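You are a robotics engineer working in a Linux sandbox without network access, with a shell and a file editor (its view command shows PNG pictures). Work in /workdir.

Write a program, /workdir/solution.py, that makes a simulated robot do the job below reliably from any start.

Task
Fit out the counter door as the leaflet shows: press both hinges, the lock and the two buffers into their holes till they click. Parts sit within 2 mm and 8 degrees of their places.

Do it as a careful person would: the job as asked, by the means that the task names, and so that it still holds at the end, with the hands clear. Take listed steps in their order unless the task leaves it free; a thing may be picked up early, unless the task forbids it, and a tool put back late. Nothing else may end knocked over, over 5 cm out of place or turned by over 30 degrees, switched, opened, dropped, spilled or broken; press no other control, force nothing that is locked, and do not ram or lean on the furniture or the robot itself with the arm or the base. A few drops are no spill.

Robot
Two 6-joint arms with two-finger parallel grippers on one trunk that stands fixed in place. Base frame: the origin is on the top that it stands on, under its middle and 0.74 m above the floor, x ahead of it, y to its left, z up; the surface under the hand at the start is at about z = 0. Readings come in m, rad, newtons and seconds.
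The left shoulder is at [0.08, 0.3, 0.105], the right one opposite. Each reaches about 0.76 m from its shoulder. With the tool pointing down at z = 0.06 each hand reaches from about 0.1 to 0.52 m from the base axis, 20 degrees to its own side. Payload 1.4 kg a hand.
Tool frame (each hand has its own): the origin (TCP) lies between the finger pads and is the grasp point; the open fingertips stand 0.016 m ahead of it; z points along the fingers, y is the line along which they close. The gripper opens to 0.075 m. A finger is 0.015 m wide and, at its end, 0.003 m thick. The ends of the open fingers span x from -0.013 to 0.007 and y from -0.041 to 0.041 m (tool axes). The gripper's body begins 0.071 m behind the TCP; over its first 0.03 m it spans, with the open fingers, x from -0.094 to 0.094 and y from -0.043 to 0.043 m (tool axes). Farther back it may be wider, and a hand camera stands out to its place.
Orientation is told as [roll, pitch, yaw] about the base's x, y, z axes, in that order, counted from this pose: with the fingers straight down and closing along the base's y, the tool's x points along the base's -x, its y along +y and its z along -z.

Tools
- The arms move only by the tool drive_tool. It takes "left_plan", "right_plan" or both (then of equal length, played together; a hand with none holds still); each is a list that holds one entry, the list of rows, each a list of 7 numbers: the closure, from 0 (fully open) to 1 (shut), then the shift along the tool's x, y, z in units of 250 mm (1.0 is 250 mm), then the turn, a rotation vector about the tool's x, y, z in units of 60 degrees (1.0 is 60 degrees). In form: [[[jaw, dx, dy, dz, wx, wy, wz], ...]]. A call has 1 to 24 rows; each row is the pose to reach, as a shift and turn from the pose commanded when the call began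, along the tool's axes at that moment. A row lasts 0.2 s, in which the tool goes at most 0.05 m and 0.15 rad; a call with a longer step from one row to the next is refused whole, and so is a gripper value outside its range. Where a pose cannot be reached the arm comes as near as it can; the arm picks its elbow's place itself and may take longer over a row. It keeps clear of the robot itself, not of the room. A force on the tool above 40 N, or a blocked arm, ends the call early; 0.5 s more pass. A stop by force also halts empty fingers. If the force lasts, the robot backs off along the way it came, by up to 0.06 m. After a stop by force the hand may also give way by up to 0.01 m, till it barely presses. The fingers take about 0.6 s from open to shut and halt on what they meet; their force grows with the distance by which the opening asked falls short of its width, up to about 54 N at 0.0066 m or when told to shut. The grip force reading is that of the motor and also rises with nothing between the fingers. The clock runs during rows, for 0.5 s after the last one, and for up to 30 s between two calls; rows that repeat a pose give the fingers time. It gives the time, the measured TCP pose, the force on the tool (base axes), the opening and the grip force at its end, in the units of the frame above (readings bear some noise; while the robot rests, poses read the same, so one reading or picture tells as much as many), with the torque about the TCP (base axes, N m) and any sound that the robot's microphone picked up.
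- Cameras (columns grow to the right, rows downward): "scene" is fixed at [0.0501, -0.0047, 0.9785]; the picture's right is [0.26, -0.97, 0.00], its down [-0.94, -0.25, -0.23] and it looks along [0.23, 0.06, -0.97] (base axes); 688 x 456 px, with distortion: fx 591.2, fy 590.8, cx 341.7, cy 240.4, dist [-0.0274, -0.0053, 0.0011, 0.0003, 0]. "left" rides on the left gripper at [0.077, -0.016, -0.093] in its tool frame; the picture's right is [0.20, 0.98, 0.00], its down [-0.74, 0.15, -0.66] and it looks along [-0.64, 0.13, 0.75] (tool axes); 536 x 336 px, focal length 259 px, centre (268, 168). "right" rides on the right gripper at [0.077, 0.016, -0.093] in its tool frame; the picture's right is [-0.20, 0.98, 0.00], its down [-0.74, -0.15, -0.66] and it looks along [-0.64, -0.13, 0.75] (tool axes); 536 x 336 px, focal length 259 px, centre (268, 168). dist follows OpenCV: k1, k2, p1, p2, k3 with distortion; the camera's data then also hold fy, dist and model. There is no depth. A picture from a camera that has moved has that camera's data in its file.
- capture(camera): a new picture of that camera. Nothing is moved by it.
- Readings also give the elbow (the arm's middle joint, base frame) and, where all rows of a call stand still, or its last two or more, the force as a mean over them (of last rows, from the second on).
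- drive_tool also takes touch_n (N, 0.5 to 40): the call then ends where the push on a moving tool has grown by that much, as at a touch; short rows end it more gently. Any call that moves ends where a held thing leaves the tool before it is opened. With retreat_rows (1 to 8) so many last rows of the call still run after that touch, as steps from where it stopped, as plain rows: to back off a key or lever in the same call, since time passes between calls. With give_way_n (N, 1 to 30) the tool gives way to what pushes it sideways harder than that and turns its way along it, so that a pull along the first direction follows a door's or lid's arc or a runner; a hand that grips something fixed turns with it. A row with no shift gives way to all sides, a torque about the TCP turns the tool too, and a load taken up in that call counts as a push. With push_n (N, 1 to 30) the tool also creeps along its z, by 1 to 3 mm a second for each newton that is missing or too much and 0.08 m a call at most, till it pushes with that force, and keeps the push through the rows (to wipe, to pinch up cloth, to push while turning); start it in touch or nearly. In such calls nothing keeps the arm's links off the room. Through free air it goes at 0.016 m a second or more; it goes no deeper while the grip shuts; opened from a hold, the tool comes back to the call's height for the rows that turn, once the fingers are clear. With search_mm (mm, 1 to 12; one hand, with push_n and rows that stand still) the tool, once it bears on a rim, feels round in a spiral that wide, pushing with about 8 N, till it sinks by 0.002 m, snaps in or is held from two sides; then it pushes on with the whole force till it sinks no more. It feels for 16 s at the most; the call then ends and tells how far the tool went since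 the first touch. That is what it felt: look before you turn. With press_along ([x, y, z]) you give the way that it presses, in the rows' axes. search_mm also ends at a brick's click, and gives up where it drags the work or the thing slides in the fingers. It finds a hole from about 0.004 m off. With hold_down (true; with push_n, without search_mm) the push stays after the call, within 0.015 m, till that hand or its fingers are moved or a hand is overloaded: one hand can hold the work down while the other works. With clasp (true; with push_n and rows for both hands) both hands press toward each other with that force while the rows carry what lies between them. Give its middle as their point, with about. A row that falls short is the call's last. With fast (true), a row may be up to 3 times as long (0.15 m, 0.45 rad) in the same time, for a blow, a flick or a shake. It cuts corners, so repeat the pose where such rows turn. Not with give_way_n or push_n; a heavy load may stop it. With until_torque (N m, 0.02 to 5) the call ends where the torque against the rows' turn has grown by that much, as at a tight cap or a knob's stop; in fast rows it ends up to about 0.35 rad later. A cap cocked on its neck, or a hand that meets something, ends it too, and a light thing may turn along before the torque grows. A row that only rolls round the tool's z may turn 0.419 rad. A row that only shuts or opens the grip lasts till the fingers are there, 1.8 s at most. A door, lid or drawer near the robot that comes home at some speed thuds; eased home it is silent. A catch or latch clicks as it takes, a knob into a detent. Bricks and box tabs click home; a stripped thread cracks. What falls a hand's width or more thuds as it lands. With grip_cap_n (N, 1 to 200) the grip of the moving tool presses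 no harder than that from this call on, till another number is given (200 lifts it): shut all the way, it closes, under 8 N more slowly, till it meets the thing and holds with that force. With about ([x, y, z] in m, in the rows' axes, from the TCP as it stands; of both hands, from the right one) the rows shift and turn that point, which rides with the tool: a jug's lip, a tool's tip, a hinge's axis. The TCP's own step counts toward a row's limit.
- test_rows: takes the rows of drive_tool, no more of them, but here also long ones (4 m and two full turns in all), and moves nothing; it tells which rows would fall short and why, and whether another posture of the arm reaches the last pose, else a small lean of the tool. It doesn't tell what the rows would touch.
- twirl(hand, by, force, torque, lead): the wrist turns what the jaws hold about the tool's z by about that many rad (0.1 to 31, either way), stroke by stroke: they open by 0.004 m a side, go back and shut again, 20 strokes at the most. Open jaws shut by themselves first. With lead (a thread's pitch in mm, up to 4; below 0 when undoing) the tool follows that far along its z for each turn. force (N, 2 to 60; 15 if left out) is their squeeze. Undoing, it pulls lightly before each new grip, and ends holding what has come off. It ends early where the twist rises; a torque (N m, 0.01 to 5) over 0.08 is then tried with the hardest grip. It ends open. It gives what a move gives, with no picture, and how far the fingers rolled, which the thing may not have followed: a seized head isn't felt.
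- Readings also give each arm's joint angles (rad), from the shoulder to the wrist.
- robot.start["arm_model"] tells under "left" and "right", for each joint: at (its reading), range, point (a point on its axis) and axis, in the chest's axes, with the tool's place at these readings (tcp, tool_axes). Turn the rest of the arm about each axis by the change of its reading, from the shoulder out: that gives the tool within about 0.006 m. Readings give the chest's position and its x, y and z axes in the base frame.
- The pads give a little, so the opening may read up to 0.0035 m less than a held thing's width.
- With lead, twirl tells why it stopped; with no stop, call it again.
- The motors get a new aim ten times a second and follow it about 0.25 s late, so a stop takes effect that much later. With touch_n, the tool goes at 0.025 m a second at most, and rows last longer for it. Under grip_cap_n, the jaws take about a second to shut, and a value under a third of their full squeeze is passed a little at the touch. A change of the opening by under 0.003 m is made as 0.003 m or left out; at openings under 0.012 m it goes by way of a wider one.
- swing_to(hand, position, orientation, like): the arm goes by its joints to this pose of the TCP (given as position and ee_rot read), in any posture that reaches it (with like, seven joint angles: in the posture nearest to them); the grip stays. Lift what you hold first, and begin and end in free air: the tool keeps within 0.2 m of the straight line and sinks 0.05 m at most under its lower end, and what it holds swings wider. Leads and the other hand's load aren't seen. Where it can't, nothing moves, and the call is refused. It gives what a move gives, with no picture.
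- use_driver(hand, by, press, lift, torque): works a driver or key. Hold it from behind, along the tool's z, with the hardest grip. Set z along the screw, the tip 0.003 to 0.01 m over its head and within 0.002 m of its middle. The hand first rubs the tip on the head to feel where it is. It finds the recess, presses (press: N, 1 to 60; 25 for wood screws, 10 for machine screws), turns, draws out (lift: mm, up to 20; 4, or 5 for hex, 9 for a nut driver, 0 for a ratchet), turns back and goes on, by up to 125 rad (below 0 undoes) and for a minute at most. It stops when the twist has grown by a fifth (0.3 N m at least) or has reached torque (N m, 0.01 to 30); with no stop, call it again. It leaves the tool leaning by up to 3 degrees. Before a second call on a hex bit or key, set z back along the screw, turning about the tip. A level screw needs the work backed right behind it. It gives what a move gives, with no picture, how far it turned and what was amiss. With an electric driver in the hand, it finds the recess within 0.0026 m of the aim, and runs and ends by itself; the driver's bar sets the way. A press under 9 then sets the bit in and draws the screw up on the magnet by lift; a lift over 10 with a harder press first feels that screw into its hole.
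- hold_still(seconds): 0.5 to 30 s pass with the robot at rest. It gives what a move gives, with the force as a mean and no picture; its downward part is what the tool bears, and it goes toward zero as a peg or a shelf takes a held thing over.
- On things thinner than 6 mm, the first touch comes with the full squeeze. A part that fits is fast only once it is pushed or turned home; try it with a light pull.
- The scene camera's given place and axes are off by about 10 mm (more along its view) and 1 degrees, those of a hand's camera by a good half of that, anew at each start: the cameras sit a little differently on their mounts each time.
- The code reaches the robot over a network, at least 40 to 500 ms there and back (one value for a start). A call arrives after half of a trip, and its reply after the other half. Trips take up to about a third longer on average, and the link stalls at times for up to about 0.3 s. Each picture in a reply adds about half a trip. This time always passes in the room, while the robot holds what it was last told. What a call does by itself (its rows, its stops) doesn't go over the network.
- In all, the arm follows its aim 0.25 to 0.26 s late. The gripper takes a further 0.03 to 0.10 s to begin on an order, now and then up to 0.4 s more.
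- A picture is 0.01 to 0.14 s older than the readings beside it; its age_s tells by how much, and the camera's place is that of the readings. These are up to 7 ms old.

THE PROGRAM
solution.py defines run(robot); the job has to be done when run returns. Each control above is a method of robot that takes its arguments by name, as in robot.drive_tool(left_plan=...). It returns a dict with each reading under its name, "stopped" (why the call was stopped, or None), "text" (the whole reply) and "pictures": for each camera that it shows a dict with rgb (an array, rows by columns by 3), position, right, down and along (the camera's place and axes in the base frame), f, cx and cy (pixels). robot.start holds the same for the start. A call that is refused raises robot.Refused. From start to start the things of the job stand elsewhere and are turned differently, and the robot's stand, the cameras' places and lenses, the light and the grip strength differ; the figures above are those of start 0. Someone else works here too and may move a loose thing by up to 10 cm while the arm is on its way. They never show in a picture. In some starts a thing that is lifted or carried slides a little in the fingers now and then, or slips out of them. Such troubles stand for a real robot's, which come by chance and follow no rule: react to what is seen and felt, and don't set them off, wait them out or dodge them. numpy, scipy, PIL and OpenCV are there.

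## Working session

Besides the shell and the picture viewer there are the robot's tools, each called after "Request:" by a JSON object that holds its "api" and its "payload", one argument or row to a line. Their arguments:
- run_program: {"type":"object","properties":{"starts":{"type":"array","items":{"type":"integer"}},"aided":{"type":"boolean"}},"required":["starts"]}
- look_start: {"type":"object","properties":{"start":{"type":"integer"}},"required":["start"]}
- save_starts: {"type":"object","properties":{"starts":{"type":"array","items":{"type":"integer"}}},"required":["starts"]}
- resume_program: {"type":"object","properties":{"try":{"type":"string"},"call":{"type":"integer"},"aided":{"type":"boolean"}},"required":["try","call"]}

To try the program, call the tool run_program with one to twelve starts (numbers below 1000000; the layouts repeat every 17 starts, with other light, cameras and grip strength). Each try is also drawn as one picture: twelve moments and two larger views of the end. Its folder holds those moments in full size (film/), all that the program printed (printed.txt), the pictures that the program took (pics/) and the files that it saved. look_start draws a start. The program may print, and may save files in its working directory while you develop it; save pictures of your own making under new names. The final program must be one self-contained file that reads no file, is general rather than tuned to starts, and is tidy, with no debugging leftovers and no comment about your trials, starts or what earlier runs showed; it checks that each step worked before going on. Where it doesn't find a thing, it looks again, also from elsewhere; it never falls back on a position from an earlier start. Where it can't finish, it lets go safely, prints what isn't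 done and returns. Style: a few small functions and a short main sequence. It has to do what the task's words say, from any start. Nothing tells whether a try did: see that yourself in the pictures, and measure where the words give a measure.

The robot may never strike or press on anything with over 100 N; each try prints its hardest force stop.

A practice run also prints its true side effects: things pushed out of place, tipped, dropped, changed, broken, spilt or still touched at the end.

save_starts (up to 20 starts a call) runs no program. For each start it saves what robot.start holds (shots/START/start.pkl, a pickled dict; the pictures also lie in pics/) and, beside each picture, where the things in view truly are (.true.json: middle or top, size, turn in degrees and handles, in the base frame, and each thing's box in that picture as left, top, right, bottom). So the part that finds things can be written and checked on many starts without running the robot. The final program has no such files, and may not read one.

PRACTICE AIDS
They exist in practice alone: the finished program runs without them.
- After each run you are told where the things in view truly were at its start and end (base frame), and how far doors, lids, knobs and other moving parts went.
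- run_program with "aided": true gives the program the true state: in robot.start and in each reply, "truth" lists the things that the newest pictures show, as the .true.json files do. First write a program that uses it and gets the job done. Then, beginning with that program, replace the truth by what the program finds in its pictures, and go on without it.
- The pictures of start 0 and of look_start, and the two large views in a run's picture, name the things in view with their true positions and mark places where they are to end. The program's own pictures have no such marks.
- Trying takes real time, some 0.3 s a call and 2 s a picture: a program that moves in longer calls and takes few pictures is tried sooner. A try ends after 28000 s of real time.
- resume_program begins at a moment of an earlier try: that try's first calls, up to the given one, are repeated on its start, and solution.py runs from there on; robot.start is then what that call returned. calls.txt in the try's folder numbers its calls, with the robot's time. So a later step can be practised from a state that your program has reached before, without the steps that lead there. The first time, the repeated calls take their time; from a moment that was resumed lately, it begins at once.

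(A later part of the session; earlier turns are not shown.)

```bash
cd /workdir; sed -n 560,1120p solution.py
```

```text
        return self.foot @ skeleton(q + self.offsets(q, aim - q))[1]

    def solve(self, T):
        links = angles_for(inv(self.foot) @ T)
        return links - self.offsets(links - self.offsets(links))

    def balls(self, q, opening, laden):
        """Centres and radii of balls that stand for the arm, its fingers and what they hold."""
        joints, tool = skeleton(q + self.offsets(q))
        tool = self.foot @ tool
        large = [carry(self.foot, LINK_MIX @ joints), carry(tool, HAND_BALLS[:, :3])]
        small = [carry(T, finger.skin) for finger, T in finger_poses(tool, opening)]
        small += [carry(tool @ self.load.in_hand, self.load.shape.skin)] if self.load and laden else []
        radii = np.r_[np.full(len(LINK_MIX), 0.042), HAND_BALLS[:, 3], np.zeros(sum(s.shape[-2] for s in small))]
        return np.concatenate(large + small, -2), radii

    def own_room(self, q):
        """The gap between the hand and the arm's own upper link and foot, as the robot reckons it from its readings."""
        joints, tool = skeleton(q)
        hand, shoulder = carry(tool, HAND_BALLS[:, :3]), joints[..., :1, :]
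        link = joints[..., 1:2, :] - shoulder
        nearest = shoulder + np.clip(((hand - shoulder) * link).sum(-1, keepdims=True) / UPPER ** 2, 0, 1) * link
        return (np.minimum(norm(hand - nearest, axis=-1) - 0.032, distance(FOOT, hand) - 2 * MM) - HAND_BALLS[:, 3]).min(-1)

    def link_solids(self, q):
        joints, tool = carry(self.foot, skeleton(q + self.zeros)[0]), self.tool(q, q)
        chain = np.vstack([joints[0] - 0.08 * Z, joints, carry(tool, HAND_BALLS[0, :3])])
        return [beam(a, b, 0.04) for a, b in zip(chain, chain[1:])] + placed(tool, [PALM])

    def finger_solids(self, grow):
        return [s for finger, T in finger_poses(self.tool(), self.width) for s in placed(T, finger.solids, grow)]

    def solids(self):
        stalk = beam(*carry(self.tool(), np.array([[0, 0, -0.105], [0.085, 0, -0.102]])), 0.025)
        return self.link_solids(self.q) + self.finger_solids(5 * MM) + [stalk]

    def call(self, tool, **arguments):
        """Use one of the robot's tools; gives the reason if it fell short."""
        try:
            self.read(getattr(self.robot, tool)(**arguments))
        except self.robot.Refused:
            return "a move was refused"
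        return self.reply["stopped"] or ("out of reach" in self.reply["text"] and "a pose was out of reach")

    def sync(self):
        """Make the commanded pose, which a stop of either arm resets, known again by commanding the present one."""
        self.aim = np.clip(self.q, LOW + 0.01, HIGH - 0.01)
        T = self.plain(self.aim)
        angles = Rotation.from_matrix(T[:3, :3] @ DOWN).as_euler("xyz")
        self.call("swing_to", hand=self.hand, position=T[:3, 3].tolist(), orientation=angles.tolist(),
                  like=list(self.reply[self.hand + "_joint angles"]))

    def play(self, aims, **options):
        """Drive through joint aims, a row for each; gives the reason if it fell short."""
        for first in range(0, len(aims), 24):
            chunk = np.clip(aims[first:first + 24], LOW, HIGH)
            moves = untwist(inv(self.plain(self.aim)) @ self.plain(chunk))
            rows = [[1 - self.opening / OPEN, *(m[3:] / 0.25).tolist(), *(m[:3] / (60 * DEG)).tolist()] for m in moves]
            stopped = self.call("drive_tool", **{self.hand + "_plan": [rows]}, **options)
            self.aim = chunk[-1]
            if stopped:
                self.sync()
                return stopped
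        return None

    def paced(self, corners, stride):
        """Joint aims from the present one through some corners, in steps that a row allows."""
        aims = [self.aim]
        for corner in corners:
            fine = self.plain(np.linspace(aims[-1], corner, 13))
            steps = untwist(inv(fine[:-1]) @ fine[1:])
            rows = 12 * max(norm(steps[:, :3], axis=1).max() / 0.14, norm(steps[:, 3:], axis=1).max() / stride)
            aims += list(np.linspace(aims[-1], corner, int(rows) + 2)[1:])
        return aims[1:]

    def follow(self, corners, stride=0.045, rest=3, **options):
        """Go through joint poses, each aim leading its joint by the friction that holds it back."""
        aims, stuck, lead = [], self.q, self.aim - self.q
        for q in corners:
            moves = np.abs(q - stuck) > 0.12 * DEG
            lead = np.where(moves, np.sign(q - stuck) * friction(q) - DROOP, lead)
            stuck = np.where(moves, q, stuck)
            aims.append(stuck + lead)
        aims = self.paced(aims, stride)
        before = ([self.aim] + aims)[-2]
        aims[-1:] = [before + share * (aims[-1] - before) for share in [0.55, 0.85] + [1] * rest]
        return self.play(aims, **options)

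    def slide(self, T, step=0.008, **options):
        """Move the tool straight to a pose."""
        start = self.tool()
        move = untwist(inv(start) @ T)
        count = int(max(norm(move[3:]) / step, norm(move[:3]) / 0.06)) + 1
        path = self.solve(start @ twist(np.linspace(move / count, move, count)))
        path = path[slack(path) > -0.03]
        return self.follow(path, **options) if len(path) else None

    def nearby(self, T):
        """The joint angles for a pose that is close at hand."""
        q = self.solve(T)
        if slack(q).min() < -0.03 or np.abs(q - self.q).max() > 0.6:
            raise Trouble("a pose was out of reach")
        return q

    def shake(self, aims, sizes):
        """Hold an aim, or go through twenty, while shaking the joints free of their friction."""
        aims = np.broadcast_to(aims, (20, 6))
        shaken = aims + np.repeat(SHAKES * np.reshape(sizes, (-1, 1)), 2, 0) * friction(self.q)
        return self.play(self.paced(aims[:1], 0.045) + list(shaken) + [aims[-1]] * 2)

    def settle(self, T, within=MM):
        """Bring the tool exactly to a pose, shaking ever more gently."""
        q, bias = self.nearby(T), -DROOP
        for _ in range(3):
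            miss = self.tool()[:3, 3] - T[:3, 3]
            there = norm(miss * [1, 1, 0.7]) < within and np.abs(self.q - q).max() < 0.5 * DEG
            if there or self.shake(q + bias, np.linspace(1.4, 0.45, 10)):
                break
            bias = np.clip(bias + 0.4 * (q - self.q), -0.6 * DEG, 0.6 * DEG)

    def sink(self, T):
        """Let the tool down to a pose or on to what is in the way; gives the height by which it stays above."""
        stopped = self.shake(np.linspace(self.q, self.nearby(T), 20) - DROOP, 1.35)
        if stopped:
            raise Trouble(stopped)
        return (self.tool() - T)[2, 3]

    def bear_down(self, force, sway=0.0):
        """Put a force straight down on the tool, by leading each joint by what its spring has to give."""
        heights = skeleton(self.q + 1e-4 * np.eye(7, 6))[1][:, 2, 3] / 1e-4
        return self.shake(self.q - DROOP - force * (heights[:6] - heights[6]) / STIFFNESS + sway, 1.2)

    def set_jaws(self, opening):
        self.opening = float(np.clip(opening, 0, OPEN))
        self.play([self.aim] * 4)


# ---------------------------------------------------------------- the bench: what stands where, and how to get about

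class Lost(Exception):
    """A thing is not to be found, so the whole bench has to be looked over again."""


class Thing:
    def __init__(self, name, shape, T):
        self.name, self.shape, self.pose = name, shape, T

    @property
    def centre(self):
        return carry(self.pose, self.shape.centre)[0]

    def boxes(self, grow=0.0):
        return placed(self.pose, self.shape.boxes, grow)

    def solids(self, grow=0.0):
        return placed(self.pose, self.shape.solids, grow)


TABLE = np.array([[0.0, 0, 1, 0]])
MAST = [drum(53, 0, 62), drum(43, 62, 112), beam(0.1 * Z, np.array([-0.2, 0, 0.6]), 0.032)]
EFFORT = np.array([1.0, 1.0, 0.8, 0.5, 0.4, 0.25])


class Bench:
    def __init__(self, robot):
        self.robot, self.arms = robot, [Arm(robot, "left"), Arm(robot, "right")]
        self.door, self.boards, self.leaflet, self.parts, self.views = None, [], [], [], []
        self.headroom, self.dice = 0.1, np.random.default_rng(1)

    @property
    def slabs(self):
        return ([self.door] if self.door else []) + self.boards

    @property
    def clicked(self):
        """Whether a part has clicked home, and not popped out again, since the count began."""
        return sum(arm.clicks for arm in self.arms) > 0

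    def kin(self, kind):
        return [part for part in self.parts if part.kind is kind]

    def other(self, arm):
        return self.arms[arm is self.arms[0]]

    def nearest_arm(self, point):
        return min(self.arms, key=lambda arm: norm(point - arm.foot[:3, 3]))

    def obstacles(self, *skipped):
        """Solids for all that stands on the bench; headroom covers what has not been found yet."""
        things = [thing for thing in self.slabs + self.parts if thing not in skipped]
        return [TABLE - [0, 0, 0, self.headroom]] + MAST + self.leaflet + [s for t in things for s in t.boxes()]

    def blockers(self, *skipped):
        things = [thing for thing in self.slabs + self.parts if thing not in skipped]
        return placed(np.eye(4), self.leaflet, -10 * MM) + [s for t in things for s in t.boxes(-0.5 * MM)]

    def ground(self, points):
        """The height of the table, the door or a board under some points."""
        flat = points * [1, 1, 0] + SLAB_TOP / 2 * Z
        return SLAB_TOP * (distance([box for slab in self.slabs for box in slab.boxes()], flat) < 0)

    def clearings(self, part):
        """Free spots, on the door and on the table, on which a part can be put down."""
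        door = carry(self.door.pose, lattice(np.array([0, -0.07, 0.07]), [0], [0]))
        table = lattice(np.arange(0.2, 0.45, 0.03), span(0.42, 0.03), [0])
        table = table[distance(self.obstacles(part)[1:], table + 0.01 * Z) > 0.03 + np.ptp(part.shape.corners) / 2]
        nearest = [table[norm(table - [0.32, y, 0], axis=1).argmin()] for y in (-0.15, 0.15) if len(table)]
        return np.array([*door, *nearest])

    def room(self, arm, q, solids, opening=None, laden=True):
        """The gap between the arm, at each of these joint angles, and the solids."""
        centres, radii = arm.balls(q, arm.gap if opening is None else opening, laden)
        feet = [solid for each in self.arms for solid in placed(each.plain_foot, FOOT)]
        return np.minimum((distance(solids + feet, centres) - radii).min(-1), arm.own_room(q))

    def route(self, arm, goal, margin):
        """Corners of a free way to the goal, or None; near its ends it may be as tight as they are."""
        solids = self.obstacles(arm.load) + self.other(arm).solids()
        ends = np.array([arm.q, goal])
        tight = self.room(arm, ends, solids) - 2 * MM
        if tight[1] < -6 * MM:
            return None

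        def free(q):
            away = norm((q[:, None] - ends) * EFFORT, axis=2)
            return (self.room(arm, q, solids) > np.minimum((tight + 0.05 * away).min(1), margin)) & (slack(q) > -0.03)

        def passable(a, b):
            return free(np.linspace(a, b, int(norm((b - a) * EFFORT) / 0.025) + 3)).all()

        if passable(*ends):
            return [goal]
        share = np.clip(self.dice.uniform(-0.3, 1.3, (500, 1)), 0, 1)
        nodes = ends[0] + share * (ends[1] - ends[0]) + self.dice.normal([0, -0.1, -0.1, 0, 0, 0], 0.5, (500, 6)) \
            * self.dice.uniform(0.1, 1, (500, 1))
        nodes = nodes[slack(nodes) > 0.02]
        nodes = np.vstack([ends, nodes[free(nodes)][:120]])
        cost, sound = norm((nodes[:, None] - nodes) * EFFORT, axis=2) ** 1.2 + 0.1, set()
        cost[0, 1] = cost[1, 0] = 0
        for _ in range(600):
            after, path = dijkstra(cost, indices=1, return_predecessors=True)[1], [0]
            if after[0] < 0:
                break
            while path[-1] != 1:
                path.append(after[path[-1]])
            for a, b in zip(path, path[1:]):
                if (a, b) not in sound and not passable(nodes[a], nodes[b]):
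                    cost[a, b] = cost[b, a] = 0
                    break
                sound.add((a, b))
            else:
                return list(nodes[path[1:]])
        return None

    def travel(self, arm, goal):
        arm.sync()
        for margin in (0.025, 0.015, 0.008):
            corners = self.route(arm, goal, margin)
            if corners:
                break
        else:
            raise Trouble(f"no free way for the {arm.hand} arm")
        way = np.vstack([arm.q] + corners)
        way = np.vstack([np.linspace(a, b, 3)[1:] for a, b in zip(way, way[1:])])
        stopped = arm.follow(way, stride=0.035 if arm.load else 0.045, rest=5)
        if stopped:
            raise Trouble(stopped)

    def park(self, arm):
        if np.abs(arm.q - arm.parked).max() > 0.1:
            self.travel(arm, arm.parked)

    def snap(self, arm):
        """A picture from a hand's camera."""
        picture = self.robot.capture(camera=arm.hand)["pictures"][arm.hand]
        view = View(picture, arm.tool() @ arm.mount, arm.finger_solids(1.5 * MM))
        view.blockers += placed(arm.tool(), [PALM]) + arm.link_solids(arm.q)[:3] + self.other(arm).solids() + MAST
        view.arm, view.q, view.aim, view.width = arm, arm.q, arm.aim, arm.width
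        return view

    def look_from(self, arm, q):
        with suppress(Trouble):
            self.park(self.other(arm))
            self.travel(arm, q)
        self.views.append(self.snap(arm))
        return self.views[-1]

    def overview(self):
        """A picture from the scene camera."""
        picture = self.robot.capture(camera="scene")["pictures"]["scene"]
        return View(picture, camera_pose(picture), [s for arm in self.arms for s in arm.solids()] + MAST)

    def glimpses(self, arm, q, points):
        """How well, from 0 to 1, the arm's camera would see each point from each joint pose."""
        tools = arm.tool(q, q)
        in_tool, eyes = carry(inv(tools), points), (tools @ arm.mount)[:, None, :3, 3]
        ahead = carry(inv(arm.mount), in_tool)
        seen = (np.abs(ahead[..., :2]) < ahead[..., 2:] * [0.98, 0.6]).all(-1)
        hand = [s for finger, T in finger_poses(np.eye(4), arm.opening) for s in placed(T, finger.solids, 2 * MM)]
        seen[seen] = ~crosses(hand + [PALM], in_tool[seen], arm.mount[:3, 3]) & ~crosses(
            self.blockers() + MAST, *(np.broadcast_to(ends, in_tool.shape)[seen] for ends in (points, eyes)))
        return seen * unit(eyes - points)[..., 2] / (1 + (norm(eyes - points, axis=-1) / 0.42) ** 4)

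    def scan(self, arm, points, count, near, far):
        """Take pictures that between them show the points best."""
        targets = points[self.dice.choice(len(points), 5)] * 0.6 + points.mean(0) * 0.4
        q = np.vstack([self.outlooks(arm, target, near, far, 50)[:40] for target in targets])
        if not len(q):
            return
        quality, need, chosen = self.glimpses(arm, q, points), np.ones(len(points)), []
        for _ in range(count):
            novelty = np.minimum(norm(q[:, None] - ([arm.q] + chosen), axis=2).min(1), 1)
            best = (quality @ need * novelty).argmax()
            chosen.append(q[best])
            need *= 1 - 0.7 * quality[best]
        for goal in in_order(chosen, arm.q):
            self.look_from(arm, goal)

    def outlooks(self, arm, target, near, far, lowest, skipped=None):
        """Joint angles from which the arm's camera sees a point, from at least some degrees above it."""
        count = 1500
        heading, roll = self.dice.uniform(0, 2 * np.pi, (2, count))
        sight = about(Z, heading) @ about(Y, (180 - self.dice.uniform(0, 90 - lowest, count)) * DEG)
        eyes = target - sight[:, :, 2] * self.dice.uniform(near, far, (count, 1))
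        q = arm.solve(pose(sight @ about(Z, roll) @ about(X, -0.28), eyes) @ inv(arm.mount))
        fit = (slack(q) > 0.06) & ~crosses(self.blockers(skipped) + MAST, eyes, target + 5 * MM * Z)
        q = q[fit][:300]
        return q[self.room(arm, q, self.obstacles() + self.other(arm).solids()) > 0.02] if len(q) else q


def varied(q, count, start, traits):
    """Some of the joint poses whose traits differ most."""
    chosen = [0][:len(q)]
    while len(chosen) < min(count, len(q)):
        chosen.append(norm(traits[:, None] - traits[chosen], axis=2).min(1).argmax())
    return in_order(q[chosen], start)


def in_order(goals, start):
    order, rest = [start], list(goals)
    while rest:
        order.append(rest.pop(int(norm((np.array(rest) - order[-1]) * EFFORT, axis=1).argmin())))
    return order[1:]


# ---------------------------------------------------------------- the survey: slabs, leaflet and the arms' own errors

Sighting = namedtuple("Sighting", "view slab relative firmness")
FLAT = spread_of([0.01, 0.01, 10], [30, 30, 0.01])


def spun(T, angles):
    """The pose turned about the upright through its origin."""
    return pose(about(Z, angles) @ T[:3, :3], T[:3, 3])


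def flat_shifts(reach, step):
    return lattice(span(reach, step), span(reach, step), [0])


def register(view, slab):
    """Where a slab seems to lie, either way round, in one view whose camera is only roughly known."""
    turns = lattice(np.array([0, np.pi]), span(9 * DEG, 3 * DEG)).sum(1)
    levels = [raised(spun(slab.pose, turns), height) for height in span(18 * MM, 18 * MM)]
    rough = [T for poses in levels for T in sweep([view], slab.shape, poses, flat_shifts(0.05, 4 * MM), spread=4, keep=2)]
    fits = [refine([view], slab.shape, T, spread_of(4, 20), reaches=(18, 13, 9, 6, 4, 3, 2, 1.5)) for T in rough]
    return max(fits, key=lambda fit: fit.score)


def sighting(view, slab, T):
    """A slab's fitted pose as seen from the camera, with how firmly the picture fixes each part of it."""
    rows = pull(view, view.match(view.edges(slab.shape, T), 1.5), T, T, 1.5)[:, :6]
    return Sighting(view, slab, inv(view.camera) @ T, np.linalg.qr(rows, mode="r") * np.sqrt(200 / (len(rows) + 60)))


def adjust(bench, sightings):
    """Find the arms' errors and the slabs' places that best explain the sightings."""
    slabs, were = bench.slabs, np.array([slab.pose for slab in bench.slabs])
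    groups = [(arm, [s for s in sightings if s.view.arm is arm]) for arm in bench.arms]
    groups = [(arm, *map(np.array, zip(*[(s.view.q, s.view.aim, s.relative, s.firmness, slabs.index(s.slab))
                                         for s in own]))) for arm, own in groups if own]

    def misses(x):
        out, places = [x], were @ twist(FLAT * np.pad(x[50:].reshape(-1, 3), ((0, 0), (2, 1))))
        for arm, errors in zip(bench.arms, x[:50].reshape(2, 25)):
            arm.set_errors(errors)
        for slab, T in zip(slabs, places):
            slab.pose = T
        for arm, q, aim, relative, firmness, which in groups:
            miss = (firmness @ untwist(inv(arm.tool(q, aim) @ arm.mount @ relative) @ places[which])[..., None])[..., 0]
            size = norm(miss, axis=1, keepdims=True) / 3 + 1e-9
            out.append((miss * np.sqrt(np.log1p(size ** 2)) / size).ravel())
        return np.concatenate(out)

    x = np.r_[np.ravel([arm.errors for arm in bench.arms]), np.zeros(3 * len(slabs))]
    misses(least_squares(misses, x, max_nfev=25).x)
    for view in bench.views:
        view.camera = view.arm.tool(view.q, view.aim) @ view.arm.mount


# ---------------------------------------------------------------- finding things by their colours

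CELL = 4 * MM
ROWS, COLUMNS = np.arange(-0.06, 0.76, CELL), span(0.6, CELL)
CELLS = lattice(ROWS, COLUMNS, [0])
TO_HUES = np.array([[1 / 3, 1, 1], [1 / 3, 0, -1], [1 / 3, -1, 0]])
HUES = {"table": [0, 0, 0], "door": [0.6, 0.32, 0.16], "board": [0.27, 0.74, 0.33], "paper": [0.55, 0.14, 0.08]}


def hues(view, points, blockers=()):
    """Brightness, red over blue and red over green at some points, as logarithms; nan where they don't show."""
    out, shown = np.full((len(points), 3), np.nan), np.flatnonzero(view.inside(view.project(points), 4))
    shown = shown[view.sees(points[shown], blockers)]
    column, row = np.rint(view.project(points[shown])).astype(int).T
    out[shown] = np.log(cv2.GaussianBlur(view.rgb, (0, 0), 1)[row, column] + 8.0) @ TO_HUES
    return out


def table_hue(colours):
    """The table has the coolest colours near the robot."""
    sample = colours[np.isfinite(colours[:, 0]) & (np.abs(CELLS[:, :2] - [0.3, 0]) < [0.3, 0.5]).all(1)]
    return np.median(sample[sample[:, 1] <= np.percentile(sample[:, 1], 20)], 0) if len(sample) > 300 else np.nan


def material_maps(views):
    """For each material, how surely each cell of the bench shows it."""
    votes, count = np.zeros((len(CELLS), len(HUES))), np.full(len(CELLS), 0.3)
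    for view in views:
        colours = hues(view, CELLS + 12 * MM * Z)
        colours -= table_hue(colours)
        seen = np.isfinite(colours[:, 0])
        like = np.exp(-(((colours[seen, None] - list(HUES.values())) / [0.35, 0.16, 0.1]) ** 2).sum(2))
        votes[seen] += like / (like.sum(1, keepdims=True) + 0.03)
        count[seen] += 1
    maps = (votes + 0.06) / count[:, None]
    return dict(zip(HUES, maps.T.reshape(len(HUES), len(ROWS), -1).astype("f4")))


def ramp(value, low, high):
    return np.clip((value - low) / (high - low), 0, 1)


def part_maps(bench, views):
    """For steel, brass and black rubber, how much the views agree that there is some just above each cell."""
    slabs = [box for slab in bench.slabs for box in slab.boxes()]
    points = CELLS + np.outer(bench.ground(CELLS) + 6 * MM, Z)
    votes, count = np.zeros((len(CELLS), 3)), np.full(len(CELLS), 0.25)
    for view in views:
        colours = hues(view, points, slabs + bench.leaflet)
        colours -= table_hue(colours)
        seen = np.flatnonzero(np.isfinite(colours[:, 0]))
        (bright, warm, red), sight = colours[seen].T, points[seen] - view.eye
        on_wood = crosses(placed(np.eye(4), slabs, -3 * MM), points[seen], view.eye - sight / sight[:, 2:] * view.eye[2])
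        steel = ramp(warm, 0.24, 0.12) * np.maximum(ramp(bright, 0.12, 0.35), on_wood * ramp(bright, -0.7, -0.3))
        weight = -unit(sight)[:, 2] / (1 + (norm(sight, axis=1) / 0.4) ** 4)
        votes[seen] += np.c_[steel, ramp(warm - 2.6 * red, 0.05, 0.25), ramp(bright, -0.35, -0.7)] * weight[:, None]
        count[seen] += weight
    return (votes / count[:, None]).T.reshape(3, len(ROWS), -1)


def find_oblongs(inside, around, size, rim, yaws, count):
    """Poses of the oblongs that the one map fills best while the other map fills a rim (x, front, back) round them."""
    half = np.array(size) / 2
    reach = span(norm(half) + max(rim), CELL)
    scores = []
    for yaw in yaws:
        x, y, _ = (lattice(reach, reach, [0]) @ about(Z, yaw)).T.reshape(3, len(reach), -1)
        core = (np.abs(x) < half[0]) & (np.abs(y) < half[1])
        ring = (np.abs(x) < half[0] + rim[0]) & (y > -half[1] - rim[1]) & (y < half[1] + rim[2]) & ~core
        filled, rimmed = (cv2.filter2D(image, -1, mask / mask.sum(), borderType=cv2.BORDER_CONSTANT)
                          for image, mask in ((inside, core), (around, ring)))
        scores.append((filled * rimmed).ravel())
    best, turn, found = np.max(scores, 0), np.argmax(scores, 0), []
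    for _ in range(count):
        cell = best.argmax()
        found.append((best[cell], pose(about(Z, yaws[turn[cell]]), CELLS[cell])))
        best = best * (norm(CELLS - CELLS[cell], axis=1) > min(size))
    return found


def leaflet_solid(foot):
    """The leaflet on its stand, from the middle of its lower edge, with a margin that is narrowest at the table."""
    side = ((-6, -12), (-6, 34), (134, 277), (198, 277), (198, -12))
    return placed(foot, [hull(MM * np.array([[x, y, z] for x in (-222, 222) for y, z in side]))])


def find_leaflet(maps):
    score, T = find_oblongs(maps["paper"], maps["table"], (0.43, 0.04), (0.03, 0.02, 0),
                            span(80 * DEG, 2 * DEG) - 90 * DEG, 1)[0]
    return score, T @ pose(at=-11 * MM * Y)


def workspace(arm):
    return lattice(np.arange(0.1, 0.5, 0.04), arm.side * np.arange(-0.08, 0.4, 0.04), [0.02])


def round_about(T, reach_x, reach_y):
    return carry(T, lattice(span(reach_x, reach_x / 5), span(reach_y, reach_y / 6), [0])) * [1, 1, 0] + 0.02 * Z


def find_door(bench):
    """Find the door by its colour, then fit it in views from all round, which calibrates the arms."""
    scene = bench.overview()
    for _ in range(3):
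        for arm in bench.arms:
            bench.scan(arm, workspace(arm), 3, 0.3, 0.42)
        wood = material_maps([scene] + bench.views)["door"]
        score, T = find_oblongs(wood, 1 - wood, (0.32, 0.2), (0.02,) * 3, np.arange(0, 180, 4) * DEG, 1)[0]
        if score < 0.35:
            continue
        bench.door = door = Thing("door", DOOR, raised(T, SLAB_TOP))
        views = []
        for arm in bench.arms[::-1]:
            bench.park(bench.other(arm))
            q = bench.outlooks(arm, door.pose[:3, 3], 0.22, 0.36, 45)
            views += [bench.look_from(arm, goal) for goal in varied(q, 6, arm.q, q * [1, 1, 1, 1, 1, 0.5])]
        fits = [(view, *register(view, door)) for view in views]
        if sum(score * (T[:3, 0] @ door.pose[:3, 0]) for _, T, score, _ in fits) < 0:
            door.pose = spun(door.pose, np.pi)
        seen = [sighting(view, door, T) for view, T, score, _ in fits if score > 0.5 and T[:3, 0] @ door.pose[:3, 0] > 0]
        if all(sum(s.view.arm is arm for s in seen) >= 3 for arm in bench.arms):
            return adjust(bench, seen)
    raise Lost("the door was not found")


def find_boards(bench):
    """Find the leaflet and the parts boards, and look all round the boards."""
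    maps = material_maps(bench.views)
    score, foot = find_leaflet(maps)
    if score > 0.35:
        bench.leaflet = leaflet_solid(foot)
    rough = find_oblongs(maps["board"] ** 2, np.sqrt(maps["table"] + maps["door"]), (0.125, 0.18), (0.025,) * 3,
                         np.arange(0, 180, 5) * DEG, 2)
    bench.boards = [Thing("board", BOARD, raised(T, SLAB_TOP)) for _, T in rough]
    for board in bench.boards:
        bench.scan(bench.nearest_arm(board.centre), round_about(board.pose, 0.13, 0.16), 4, 0.22, 0.33)
        board.pose = best_fit(bench.views, BOARD, spun(board.pose, span(12 * DEG, 3 * DEG)),
                              flat_shifts(0.036, 3 * MM), FLAT, (), 4).pose
    recalibrate(bench)
    bench.boards = [board for board in bench.boards if agreement(bench.views, BOARD, board.pose, play=2)[0] > 0.4]


def recalibrate(bench):
    for reaches in ((10, 6, 4, 2, 1.5), (4, 2, 1.5)):
        fits = [(view, slab, refine([view], slab.shape, slab.pose, spread_of(2, 8), reaches=reaches))
                for view, slab in product(bench.views, bench.slabs)]
        adjust(bench, [sighting(view, slab, fit.pose) for view, slab, fit in fits if fit.score > 0.5 and fit.count > 40])


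def survey(bench):
    """Look the bench over from scratch; only the parts that are home in the door stay known."""
    bench.views, bench.boards, bench.headroom = [], [], KINDS[0].headroom
    bench.parts = [part for part in bench.parts if part.home]
    for arm in bench.arms:
        arm.sync()
        arm.follow([np.r_[arm.q[0], -0.45, 1.15, 1.35, 0, 0]])
    bench.leaflet = [solid for bearing in span(60 * DEG, 20 * DEG)
                     for solid in leaflet_solid(pose(about(Z, bearing - 90 * DEG)) @ pose(at=0.413 * Y))]
    for arm in bench.arms:
        bench.park(arm)
    find_door(bench)
```

```bash
cd /workdir; sed -n 1120,1490p solution.py
```

```text
    find_door(bench)
    find_boards(bench)
    for part in bench.parts:
        part.pose = bench.door.pose @ part.spot


# ---------------------------------------------------------------- choosing grips and resting places

Grip = namedtuple("Grip", "hold width cost seats")
HOVER, GRAZE, SPARES = 25 * MM, 2.5 * MM, np.array([14, 6]) * MM
REGRIP, LAST_RESORT = 6.0, 45.0


def grips(point, width, headings, pad, tilts=span(135, 15), cost=0.0):
    """Tool poses in a part's frame that put a spot (x, z) of the pads on a point of the part."""
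    turns = [about(Z, heading * DEG) @ DOWN @ about(Y, tilt * DEG) for heading, tilt in product(headings, tilts)]
    return [Grip(pose(turn, MM * (point - turn @ [pad[0], 0, pad[1]])), width * MM, cost, True) for turn in turns]


def grounded(shape, turns):
    """Poses of a shape, turned in some ways, with its middle over the origin and its lowest point on z = 0."""
    T = pose(turns, -turns @ shape.centre)
    return raised(T, -carry(T, shape.corners)[..., 2].min(1))


def lying(shape, tilts_and_rolls):
    return grounded(shape, Rotation.from_euler("XZ", tilts_and_rolls, degrees=True).as_matrix())


class Kind:
    """A kind of part: its holes in the door, the ways it can be put down, and where fingers fit on it."""

    def __init__(self, name, shape, holes, rests, holds, presses, headroom, faintest, fair_fit, spins=1):
        self.name, self.shape, self.depth = name, shape, -shape.corners[:, 2].min()
        self.size, self.started = np.ptp(shape.corners, axis=0).max(), 0.36 * self.depth
        self.play = 8 * MM + 0.2 * self.size
        self.spots = pose(at=level(np.array(holes), 0))
        self.spins = pose(about(Z, np.arange(spins) * 2 * np.pi / spins))
        self.rests = lying(shape, rests)
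        self.grips = Grip(*map(np.array, zip(*filter(self.leaves_free, holds))))
        self.presses = Grip(*map(np.array, zip(*presses)))
        self.headroom, self.faintest, self.fair_fit = headroom, faintest, fair_fit

    def leaves_free(self, grip):
        fingers = finger_poses(grip.hold, grip.width + 3 * MM)
        hand = [s for finger, T in fingers for s in placed(T, finger.solids)] + placed(grip.hold, [PALM], 5 * MM)
        tips = np.vstack([carry(T, finger.skin) for finger, T in fingers])
        return min(distance(hand, self.shape.skin).min(), distance(self.shape.solids, tips).min()) > 0.5 * MM


TIPS, SQUARE = (-1, 13.3), (0, 90, 180, 270)
KINDS = [
    Kind("hinge", HINGE, CUPS, [(0, 0), (107, 0), (-92, 0)],
         grips([0, 8.9, 42], 18, SQUARE, (-2, 2)) + grips([0, 8.9, 55], 18, SQUARE, (-2, 2), cost=0.3)
         + grips([0, 8.9, 48], 18, SQUARE, (0, 7), cost=1.0),
         grips([0, -7, 1.8], 34, (90, 270), TIPS, span(20, 10))
         + grips([0, 8.9, 66.9], 0, range(0, 360, 30), TIPS, span(20, 10), cost=3.0),
         headroom=0.1, faintest=0.12, fair_fit=0.42),
    Kind("lock", LOCK, [LOCK_HOLE], [(0, 0), (180, 0), (-90, 0)],
         grips([0, 0, 7], 39.4, (90, 270), (-1, 8)) + grips([0, 0, 9], 39.4, (90, 270), (0, 8), cost=0.5)
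         + grips([0, 0, 2], 39.4, (90, 270), (-2, 10), (-142, -135, 128, 135, 142), cost=0.5)
         + grips([0, -2, 7], 44, (0, 180), (-1, 8), cost=4.0),
         grips([0, 2, 13], 0, range(0, 360, 30), TIPS, span(20, 10)),
         headroom=0.04, faintest=0.2, fair_fit=0.42),
    Kind("buffer", BUFFER, BUFFER_HOLES, [(90, 0), (180, 0)],
         grips([0, 0, 6], 15.8, (0,), (-1, 8), span(30, 15))
         + grips([0, 0, 6], 15.8, (0,), (1, 8.7), (35, 39, 45, 60))
         + grips([0, 0, 7], 15.8, (0,), (-2, 10), (-39, -45, -52, -60))
         + grips([0, 0, 5], 15.8, (0,), (-2, 6.5), (-105, -90, -75, 75, 90, 105))
         + grips([0, 0, 1], 15.8, (0,), (-2, 10), (120, 128, 135))
         + grips([0, 0, 1], 15.8, (0,), (0.5, 9.3), (-135, -142)),
         grips([0, 0, 11.3], 0, range(0, 360, 30), TIPS, span(20, 10)),
         headroom=0.005, faintest=0.25, fair_fit=0.56, spins=24)]


def strain(bench, arm, part, places, holds, openings):
    """What it costs the arm to hold the part, by place, spin, grip and each of the grip's openings."""
    places = places[:, None] @ part.kind.spins
    up = np.einsum("psi,gij->psgj", places[..., 2, :3], holds[:, :3, :3])
    costs = np.full(up.shape[:3] + openings.shape[1:], np.inf)
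    place, spin, grip = np.nonzero((np.abs(up[..., 1]) < 0.4) & (up[..., 2] < -0.4))
    tools = places[place, spin] @ holds[grip]
    q = arm.solve(raised(tools, GRAZE))
    free = np.minimum(slack(q), slack(arm.solve(raised(tools, HOVER))) + 0.03)
    place, spin, grip, tools, q, free = (column[free > 0.06] for column in (place, spin, grip, tools, q, free))
    if not len(q):
        return costs
    folded = ramp(q[:, 2] / DEG, 146, 156) + ramp(np.abs(q[:, 0]) / DEG, 91, 96)
    cramped = 0.1 / free + 3 * folded + 3 * ramp(bench.room(arm, q, MAST, 0.03, False), 0.035, 0.01)
    slanted = 2 * (1 + tools[:, 2, 2]) + 3 * (1 - tools[:, 2, :3] @ unit(WRIST_IN_TOOL)) + 20 * tools[:, 2, 1] ** 2
    stale = sum(3 * np.exp(-4 * ((q - tried) ** 2).sum(1)) for tried in arm.tried)
    solids = bench.obstacles(part) + bench.other(arm).link_solids(bench.other(arm).parked)
    for k in range(openings.shape[1]):
        gap = bench.room(arm, q, solids, openings[grip, k], False)
        cost = cramped + slanted + stale + 0.1 * gravity(q)[:, 1] + 1.5 * k + 3 * ramp(gap, 4.5 * MM, MM)
        costs[place, spin, grip, k] = np.where(gap > MM, cost, np.inf)
    return costs


def fingertips_on(bench, part):
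    """The arm, the tool's pose in the part's frame and the opening with which to press on the part."""
    holds, widths, extra, _ = part.kind.presses
    costs = np.array([strain(bench, arm, part, part.pose[None], holds, widths[:, None])[0, 0, :, 0] for arm in bench.arms])
    costs += extra
    if not np.isfinite(costs).any():
        raise Trouble(f"no fingertip reaches the {part.name}")
    hand, k = np.unravel_index(costs.argmin(), costs.shape)
    return bench.arms[hand], holds[k], widths[k]


def pinches(part, dice, count=1500):
    """Random grips from above whose pads meet the part on opposite sides."""
    points, random = part.shape.at[::3], dice.uniform
    turns = Rotation.from_euler("ZYX", random([0, -40, -22], [360, 52, 22], (count, 3)), degrees=True).as_matrix() @ DOWN
    spots = part.shape.centre + random(0, 1, (count, 1)) * (dice.choice(points, count) - part.shape.centre)
    holds = pose(part.pose[:3, :3].T @ turns, spots) @ pose(at=-MM * random([-7, 0, 4], [4, 0, 11], (count, 3)))
    local = carry(inv(holds), points)
    between = distance([PAD], local) < 0
    touches = []
    for side in (-1, 1):
        out = np.where(between, side * local[..., 1], -1)
        touching = (out > out.max(1, keepdims=True) - 0.7 * MM)[..., None]
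        touches.append((local * touching).sum(1) / touching.sum(1))
    across = touches[1] - touches[0]
    width, skew = across[:, 1] + MM, 1 - unit(across)[:, 1]
    sound = (skew < 0.08) & (distance([PAD], np.array(touches)).max(0) < -2 * MM) & (local[..., 2].min(1) > -0.06)
    sound &= (width > 4 * MM) & (width < OPEN - SPARES[0])
    holds = holds @ pose(at=(touches[0] + touches[1]) / 2 * Y)
    return Grip(holds[sound], width[sound], 3 + 30 * skew[sound], ~sound[sound])


def joined(*choices):
    return Grip(*map(np.concatenate, zip(*choices)))


def odd_grips(bench, part):
    """The easiest of many pinches for each arm and each way to put the part down; they only serve to move it."""
    found = joined(*[pinches(part, bench.dice) for _ in range(24 // len(part.kind.spins))])
    costs = [strain(bench, arm, part, part.pose[None], found.hold, found.width[:, None] + SPARES) for arm in bench.arms]
    tools = part.kind.rests[:, None] @ found.hold
    askew, lowest = np.abs(tools[..., 2, 1]), carry(tools, FINGERS[1].skin)[..., 2].min(-1)
    awkward = ramp(askew, 0.1, 0.4) + ramp(tools[..., 2, 2], -0.75, -0.4) + ramp(lowest - askew * found.width, 3 * MM, 0)
    best = np.unique(np.argsort(np.min(costs, (1, 2, 4))[:, None] + found.cost + 10 * awkward)[..., :10])
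    return Grip(*(column[best] for column in found))


class Plan:
    """The cheapest way for a part to its seat, by way of resting places where one grip doesn't do."""

    def __init__(self, bench, part, spot):
        self.bench, self.part, self.seat = bench, part, bench.door.pose @ spot
        self.weigh(part.kind.grips)
        for too_dear in (5 * REGRIP, LAST_RESORT, LAST_RESORT):
            if self.cost >= too_dear:
                self.weigh(joined(self.grips, odd_grips(bench, part)))

    def weigh(self, choice):
        """Work out what it costs to take the part with each grip, and to go on from there."""
        bench, part, holds, openings = self.bench, self.part, choice.hold, choice.width[:, None] + SPARES
        self.grips, self.rests, self.values = choice, None, None
        self.picks = np.array([strain(bench, arm, part, part.pose[None], holds, openings)[0] for arm in bench.arms])
        self.picks += choice.cost[:, None]
        self.onward = np.array([self.seatings(arm, holds, openings[:, 1:]).min(0) for arm in bench.arms])
        self.onward[:, ~choice.seats] = np.inf
        if self.cost > 2 * REGRIP and np.isfinite(self.picks).any():
            self.add_rests()

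    @property
    def totals(self):
        return self.picks + self.onward[:, None, :, None]

    @property
    def cost(self):
        return self.totals.min()

    def seatings(self, arm, holds, openings):
        """Costs by spin and grip; it costs more if the part only gets started, or the camera comes low."""
        seats = raised(self.seat, np.array([0, self.part.kind.depth - 5.5 * MM]))
        costs = strain(self.bench, arm, self.part, seats, holds, openings)[..., 0]
        return 1.5 * np.minimum(costs[0], costs[1] + 1) + 14 * ramp(unit((holds @ arm.mount)[:, :3, 3])[:, 2], 0.55, 0.15)

    def add_rests(self):
        """As a last resort the part is moved to a flat place just as it lies, to settle there by itself."""
        bench, kind = self.bench, self.part.kind
        yaws = pose(about(Z, np.arange(18) * 20 * DEG), bench.clearings(self.part)[:, None] + MM * Z).reshape(-1, 4, 4)
        postures = np.concatenate([kind.rests, grounded(kind.shape, self.part.pose[None, :3, :3])])
        self.rests = (yaws @ postures[:, None]).reshape(-1, 4, 4)
        holding = np.array([strain(bench, arm, self.part, self.rests, self.grips.hold, self.grips.width[:, None] + SPARES[0])
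                            for arm in bench.arms]).min((2, 4))
        for _ in range(3):
            self.values = (holding + self.grips.cost + self.onward[:, None]).min((0, 2)) + REGRIP
            self.values[-len(yaws):] = np.minimum(self.values[-len(yaws):] + 2 * REGRIP, LAST_RESORT)
            self.onward = np.minimum(self.onward, (holding + self.values[:, None]).min(1))

    def first_grip(self):
        """The arm, the tool's pose in the part's frame and the opening to come with."""
        if not np.isfinite(self.cost):
            raise Trouble(f"no grip reaches the {self.part.name}")
        hand, spin, k, narrow = np.unravel_index(self.totals.argmin(), self.totals.shape)
        self.hold, self.square = self.part.kind.spins[spin] @ self.grips.hold[k], self.grips.seats[k]
        return self.bench.arms[hand], self.hold, self.grips.width[k] + SPARES[narrow]

    def present_grip(self, arm):
        """The grip as planned, unless the part has slid or turned far in the fingers."""
        off = np.abs(untwist(self.hold @ self.part.in_hand)) > spread_of(8, 5)
        return (inv(self.part.in_hand) if off.any() else self.hold)[None], np.array([[arm.width + SPARES[1]]])

    def seat_for(self, arm):
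        """The pose in which the arm can seat the part that it holds, or None."""
        costs = self.seatings(arm, *self.present_grip(arm))[:, 0]
        return self.seat @ self.part.kind.spins[costs.argmin()] if self.square and np.isfinite(costs).any() else None

    def rest_for(self, arm):
        """The pose in which the arm had best put down the part that it holds."""
        if self.rests is None:
            self.add_rests()
        costs = strain(self.bench, arm, self.part, self.rests, *self.present_grip(arm))[:, :, 0, 0] + self.values[:, None]
        if not np.isfinite(costs).any():
            raise Trouble(f"there is no good place for the {self.part.name}")
        rest, spin = np.unravel_index(costs.argmin(), costs.shape)
        return self.rests[rest] @ self.part.kind.spins[spin]


# ---------------------------------------------------------------- finding the parts

TUMBLES = [(np.arccos(1 - (k + 0.5) / 60) / DEG, 137.5 * k) for k in range(120)]
FEET = [box([0, y - 0.11, -1], [0.12, y + 0.11, 1]) for y in (-0.3, 0.3)]


class Part(Thing):
    """A part, with its pose in the tool's frame as gripped and as last seen, and the spot of the door that it went to."""

    def __init__(self, kind):
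        super().__init__(kind.name, kind.shape, None)
        self.kind, self.grasp, self.in_hand, self.spot = kind, None, None, None
        self.home, self.presses = False, 0


def peaks(bench, kind, views):
    """The likeliest places of a part, going by its colour."""
    evidence = part_maps(bench, views)[KINDS.index(kind)].astype("f4")
    fine, wide = (cv2.GaussianBlur(evidence, (0, 0), share * kind.size / CELL).ravel() for share in (0.2, 0.8))
    points = CELLS + np.outer(bench.ground(CELLS) + 3 * MM, Z)
    taken = MAST + FEET + placed(np.eye(4), bench.leaflet, 0.2 * kind.size)
    taken += [solid for part in bench.parts for solid in part.boxes(4 * MM)]
    evidence = (fine - wide) * (distance(taken, points) > 0)
    for part in bench.kin(kind):
        evidence *= norm(points[:, :2] - part.centre[:2], axis=1) > 0.5 * kind.size
    found = []
    while len(found) < 4 and evidence.max() > kind.faintest:
        found.append(points[evidence.argmax()] + 7 * MM * Z)
        evidence *= norm(points - found[-1], axis=1) > 0.01 + 0.6 * kind.size
    return found


def usual_fits(bench, kind, views, near):
    """Fits of a part that lies on one of its flat sides or stands in a hole."""
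    around = near * [1, 1, 0] + flat_shifts(kind.play + 0.01, 5 * MM) + SLAB_TOP / 2 * Z
    postures = [raised(kind.rests, ground) for ground in np.unique(bench.ground(around))]
    holes = [solid for seat in bench.door.pose @ kind.spots for solid in placed(seat, [box([0, 0, -1], [0, 0, 0])], 5 * MM)]
    if distance(holes + [solid for board in bench.boards for solid in board.boxes()], around).min() < 0:
        postures.append(raised(lying(kind.shape, [(0, 0)]), SLAB_TOP - kind.depth + np.array([0, 3, 6]) * MM))
    yaws = pose(about(Z, np.arange(0, 2 * np.pi, min(0.009 / kind.size, 15 * DEG))), near * [1, 1, 0])
    return fits_near(views, kind.shape, yaws @ np.concatenate(postures)[:, None], flat_shifts(kind.play, kind.play / 10),
                     spread_of([4, 4, 8], [4, 4, 1]), bench.blockers(), 3)


def tumbled_fits(bench, kind, views, near):
    """Fits of a part that lies any way up, as across an edge."""
    yaws = pose(about(Z, np.arange(24) * 15 * DEG), near * [1, 1, 0] + SLAB_TOP * Z)
    postures = lying(kind.shape, TUMBLES[::1 if len(kind.spins) == 1 else 4])
    shifts = lattice(span(kind.play, kind.play / 6), span(kind.play, kind.play / 6), np.linspace(0, -SLAB_TOP, 4))
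    return fits_near(views, kind.shape, np.array_split((yaws @ postures[:, None]).reshape(-1, 4, 4), 10), shifts,
                     spread_of(8, 4), bench.blockers(), 3)


def recognise(bench, kind, views, near):
    """The best fit of a kind of part near a point, of those whose body is not buried in something else."""
    best, body = Fit(np.eye(4), 0, np.inf), kind.shape.corners[kind.shape.corners[:, 2] >= 0]
    for find in (usual_fits, tumbled_fits):
        fits = [fit for fit in find(bench, kind, views, near)
                if distance(bench.blockers() + [TABLE], carry(fit.pose, body)).min() > -4 * MM]
        best = max([best, *fits], key=lambda fit: merit(fit) + 4 * (fit is best))
        if not 0.1 < best.score < kind.fair_fit + 0.1:
            break
    if best.pose[2, 2] > np.cos(3.5 * DEG):
        best = best._replace(pose=refine(views, kind.shape, righted(best.pose), spread_of([0.1, 0.1, 3], [3, 3, 1]),
                                         bench.blockers(), reaches=(5, 3, 2, 1.5)).pose)
    return best


def follow_slabs(bench, views):
    """Follow the door or a board if these views show it clearly shifted, and with the door the parts in its holes."""
    blockers, door = [solid for part in bench.parts for solid in part.solids(MM)], bench.door.pose
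    for slab in bench.slabs:
        score, count = agreement(views, slab.shape, slab.pose, blockers, 2.5)
        if score < 0.35 and count > 100:
            fit = best_fit(views, slab.shape, spun(slab.pose, span(12 * DEG, 1.5 * DEG)), flat_shifts(0.03, 2 * MM),
                           FLAT, blockers, 2)
            slab.pose = fit.pose if fit.score > 0.5 and fit.count > 100 else slab.pose
    for part in bench.parts:
        if part.spot is not None:
            part.pose = bench.door.pose @ inv(door) @ part.pose


def close_views(bench, near, part):
    """Pictures of a point of a part from close by, and from three sides."""
    arm, q = bench.nearest_arm(near), np.zeros((0, 6))
    with suppress(Trouble):
        bench.park(bench.other(arm))
    for closest in (0.13, 0.17, 0.21, 0.25, 0.3):
        if len(q) < 30:
            q = np.vstack([q, bench.outlooks(arm, near, closest, closest + 0.04, 45, part)])
    eyes = (arm.tool(q, q) @ arm.mount)[:, :3, 3]
    views = [bench.look_from(arm, goal) for goal in varied(q, 3, arm.q, unit(eyes - near))]
    follow_slabs(bench, views)
    return views


def inspect(bench, part, near, leniency=0.0):
    """Look closely at a place, and say whether the part is there."""
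    views = close_views(bench, near, part)
    if not views:
        return False
    T, score, _ = recognise(bench, part.kind, views, near)
    shown = [agreement([view], part.shape, T, bench.blockers(), 4) for view in views]
    known = any(norm(carry(T, part.shape.centre) - other.centre) < 0.3 * part.kind.size for other in bench.kin(part.kind))
    if known or score < part.kind.fair_fit - leniency or any(share < 0.2 and count > 30 for share, count in shown):
        return False
    part.pose = T
    bench.parts.append(part)
    return True


def search(bench, part, views, last=None):
    """Look for a part in the views at hand, then round its likeliest place, then farther and farther out."""
    rounds = [0.13], [0.22], [0.22, *bench.boards], bench.arms, bench.arms, []
    for areas, leniency in zip(rounds, np.linspace(0, 0.08, len(rounds))):
        for near in peaks(bench, part.kind, views):
            if inspect(bench, part, near, leniency):
                return
            last = near if last is None else last
        first = len(bench.views)
        for area in areas:
            if isinstance(area, Arm):
                bench.scan(area, workspace(area), 8, 0.24, 0.36)
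            elif isinstance(area, Thing):
                bench.scan(bench.nearest_arm(area.centre), round_about(area.pose, 0.15, 0.18), 5, 0.22, 0.33)
            elif last is not None:
                bench.scan(bench.nearest_arm(last), round_about(pose(at=last), area, area), 4, 0.22, 0.33)
        views = bench.views[first:]
    raise Lost(f"a {part.name} was not found")


def find_parts(bench):
    """Find the tallest parts first, so that the hands may come lower for the others."""
    views = list(bench.views)
    for kind in KINDS:
        bench.headroom = kind.headroom
        while len(bench.kin(kind)) < len(kind.spots):
            search(bench, Part(kind), views)
    bench.headroom = 0.0


def find_again(bench, part):
    """Find a part that has been let go of, or that is not where it was."""
    last = part.centre * [1, 1, 0]
    last[2] = bench.ground(last[None])[0] + 0.01
    bench.parts.remove(part)
    bench.headroom = part.kind.headroom
    if not inspect(bench, part, last):
```

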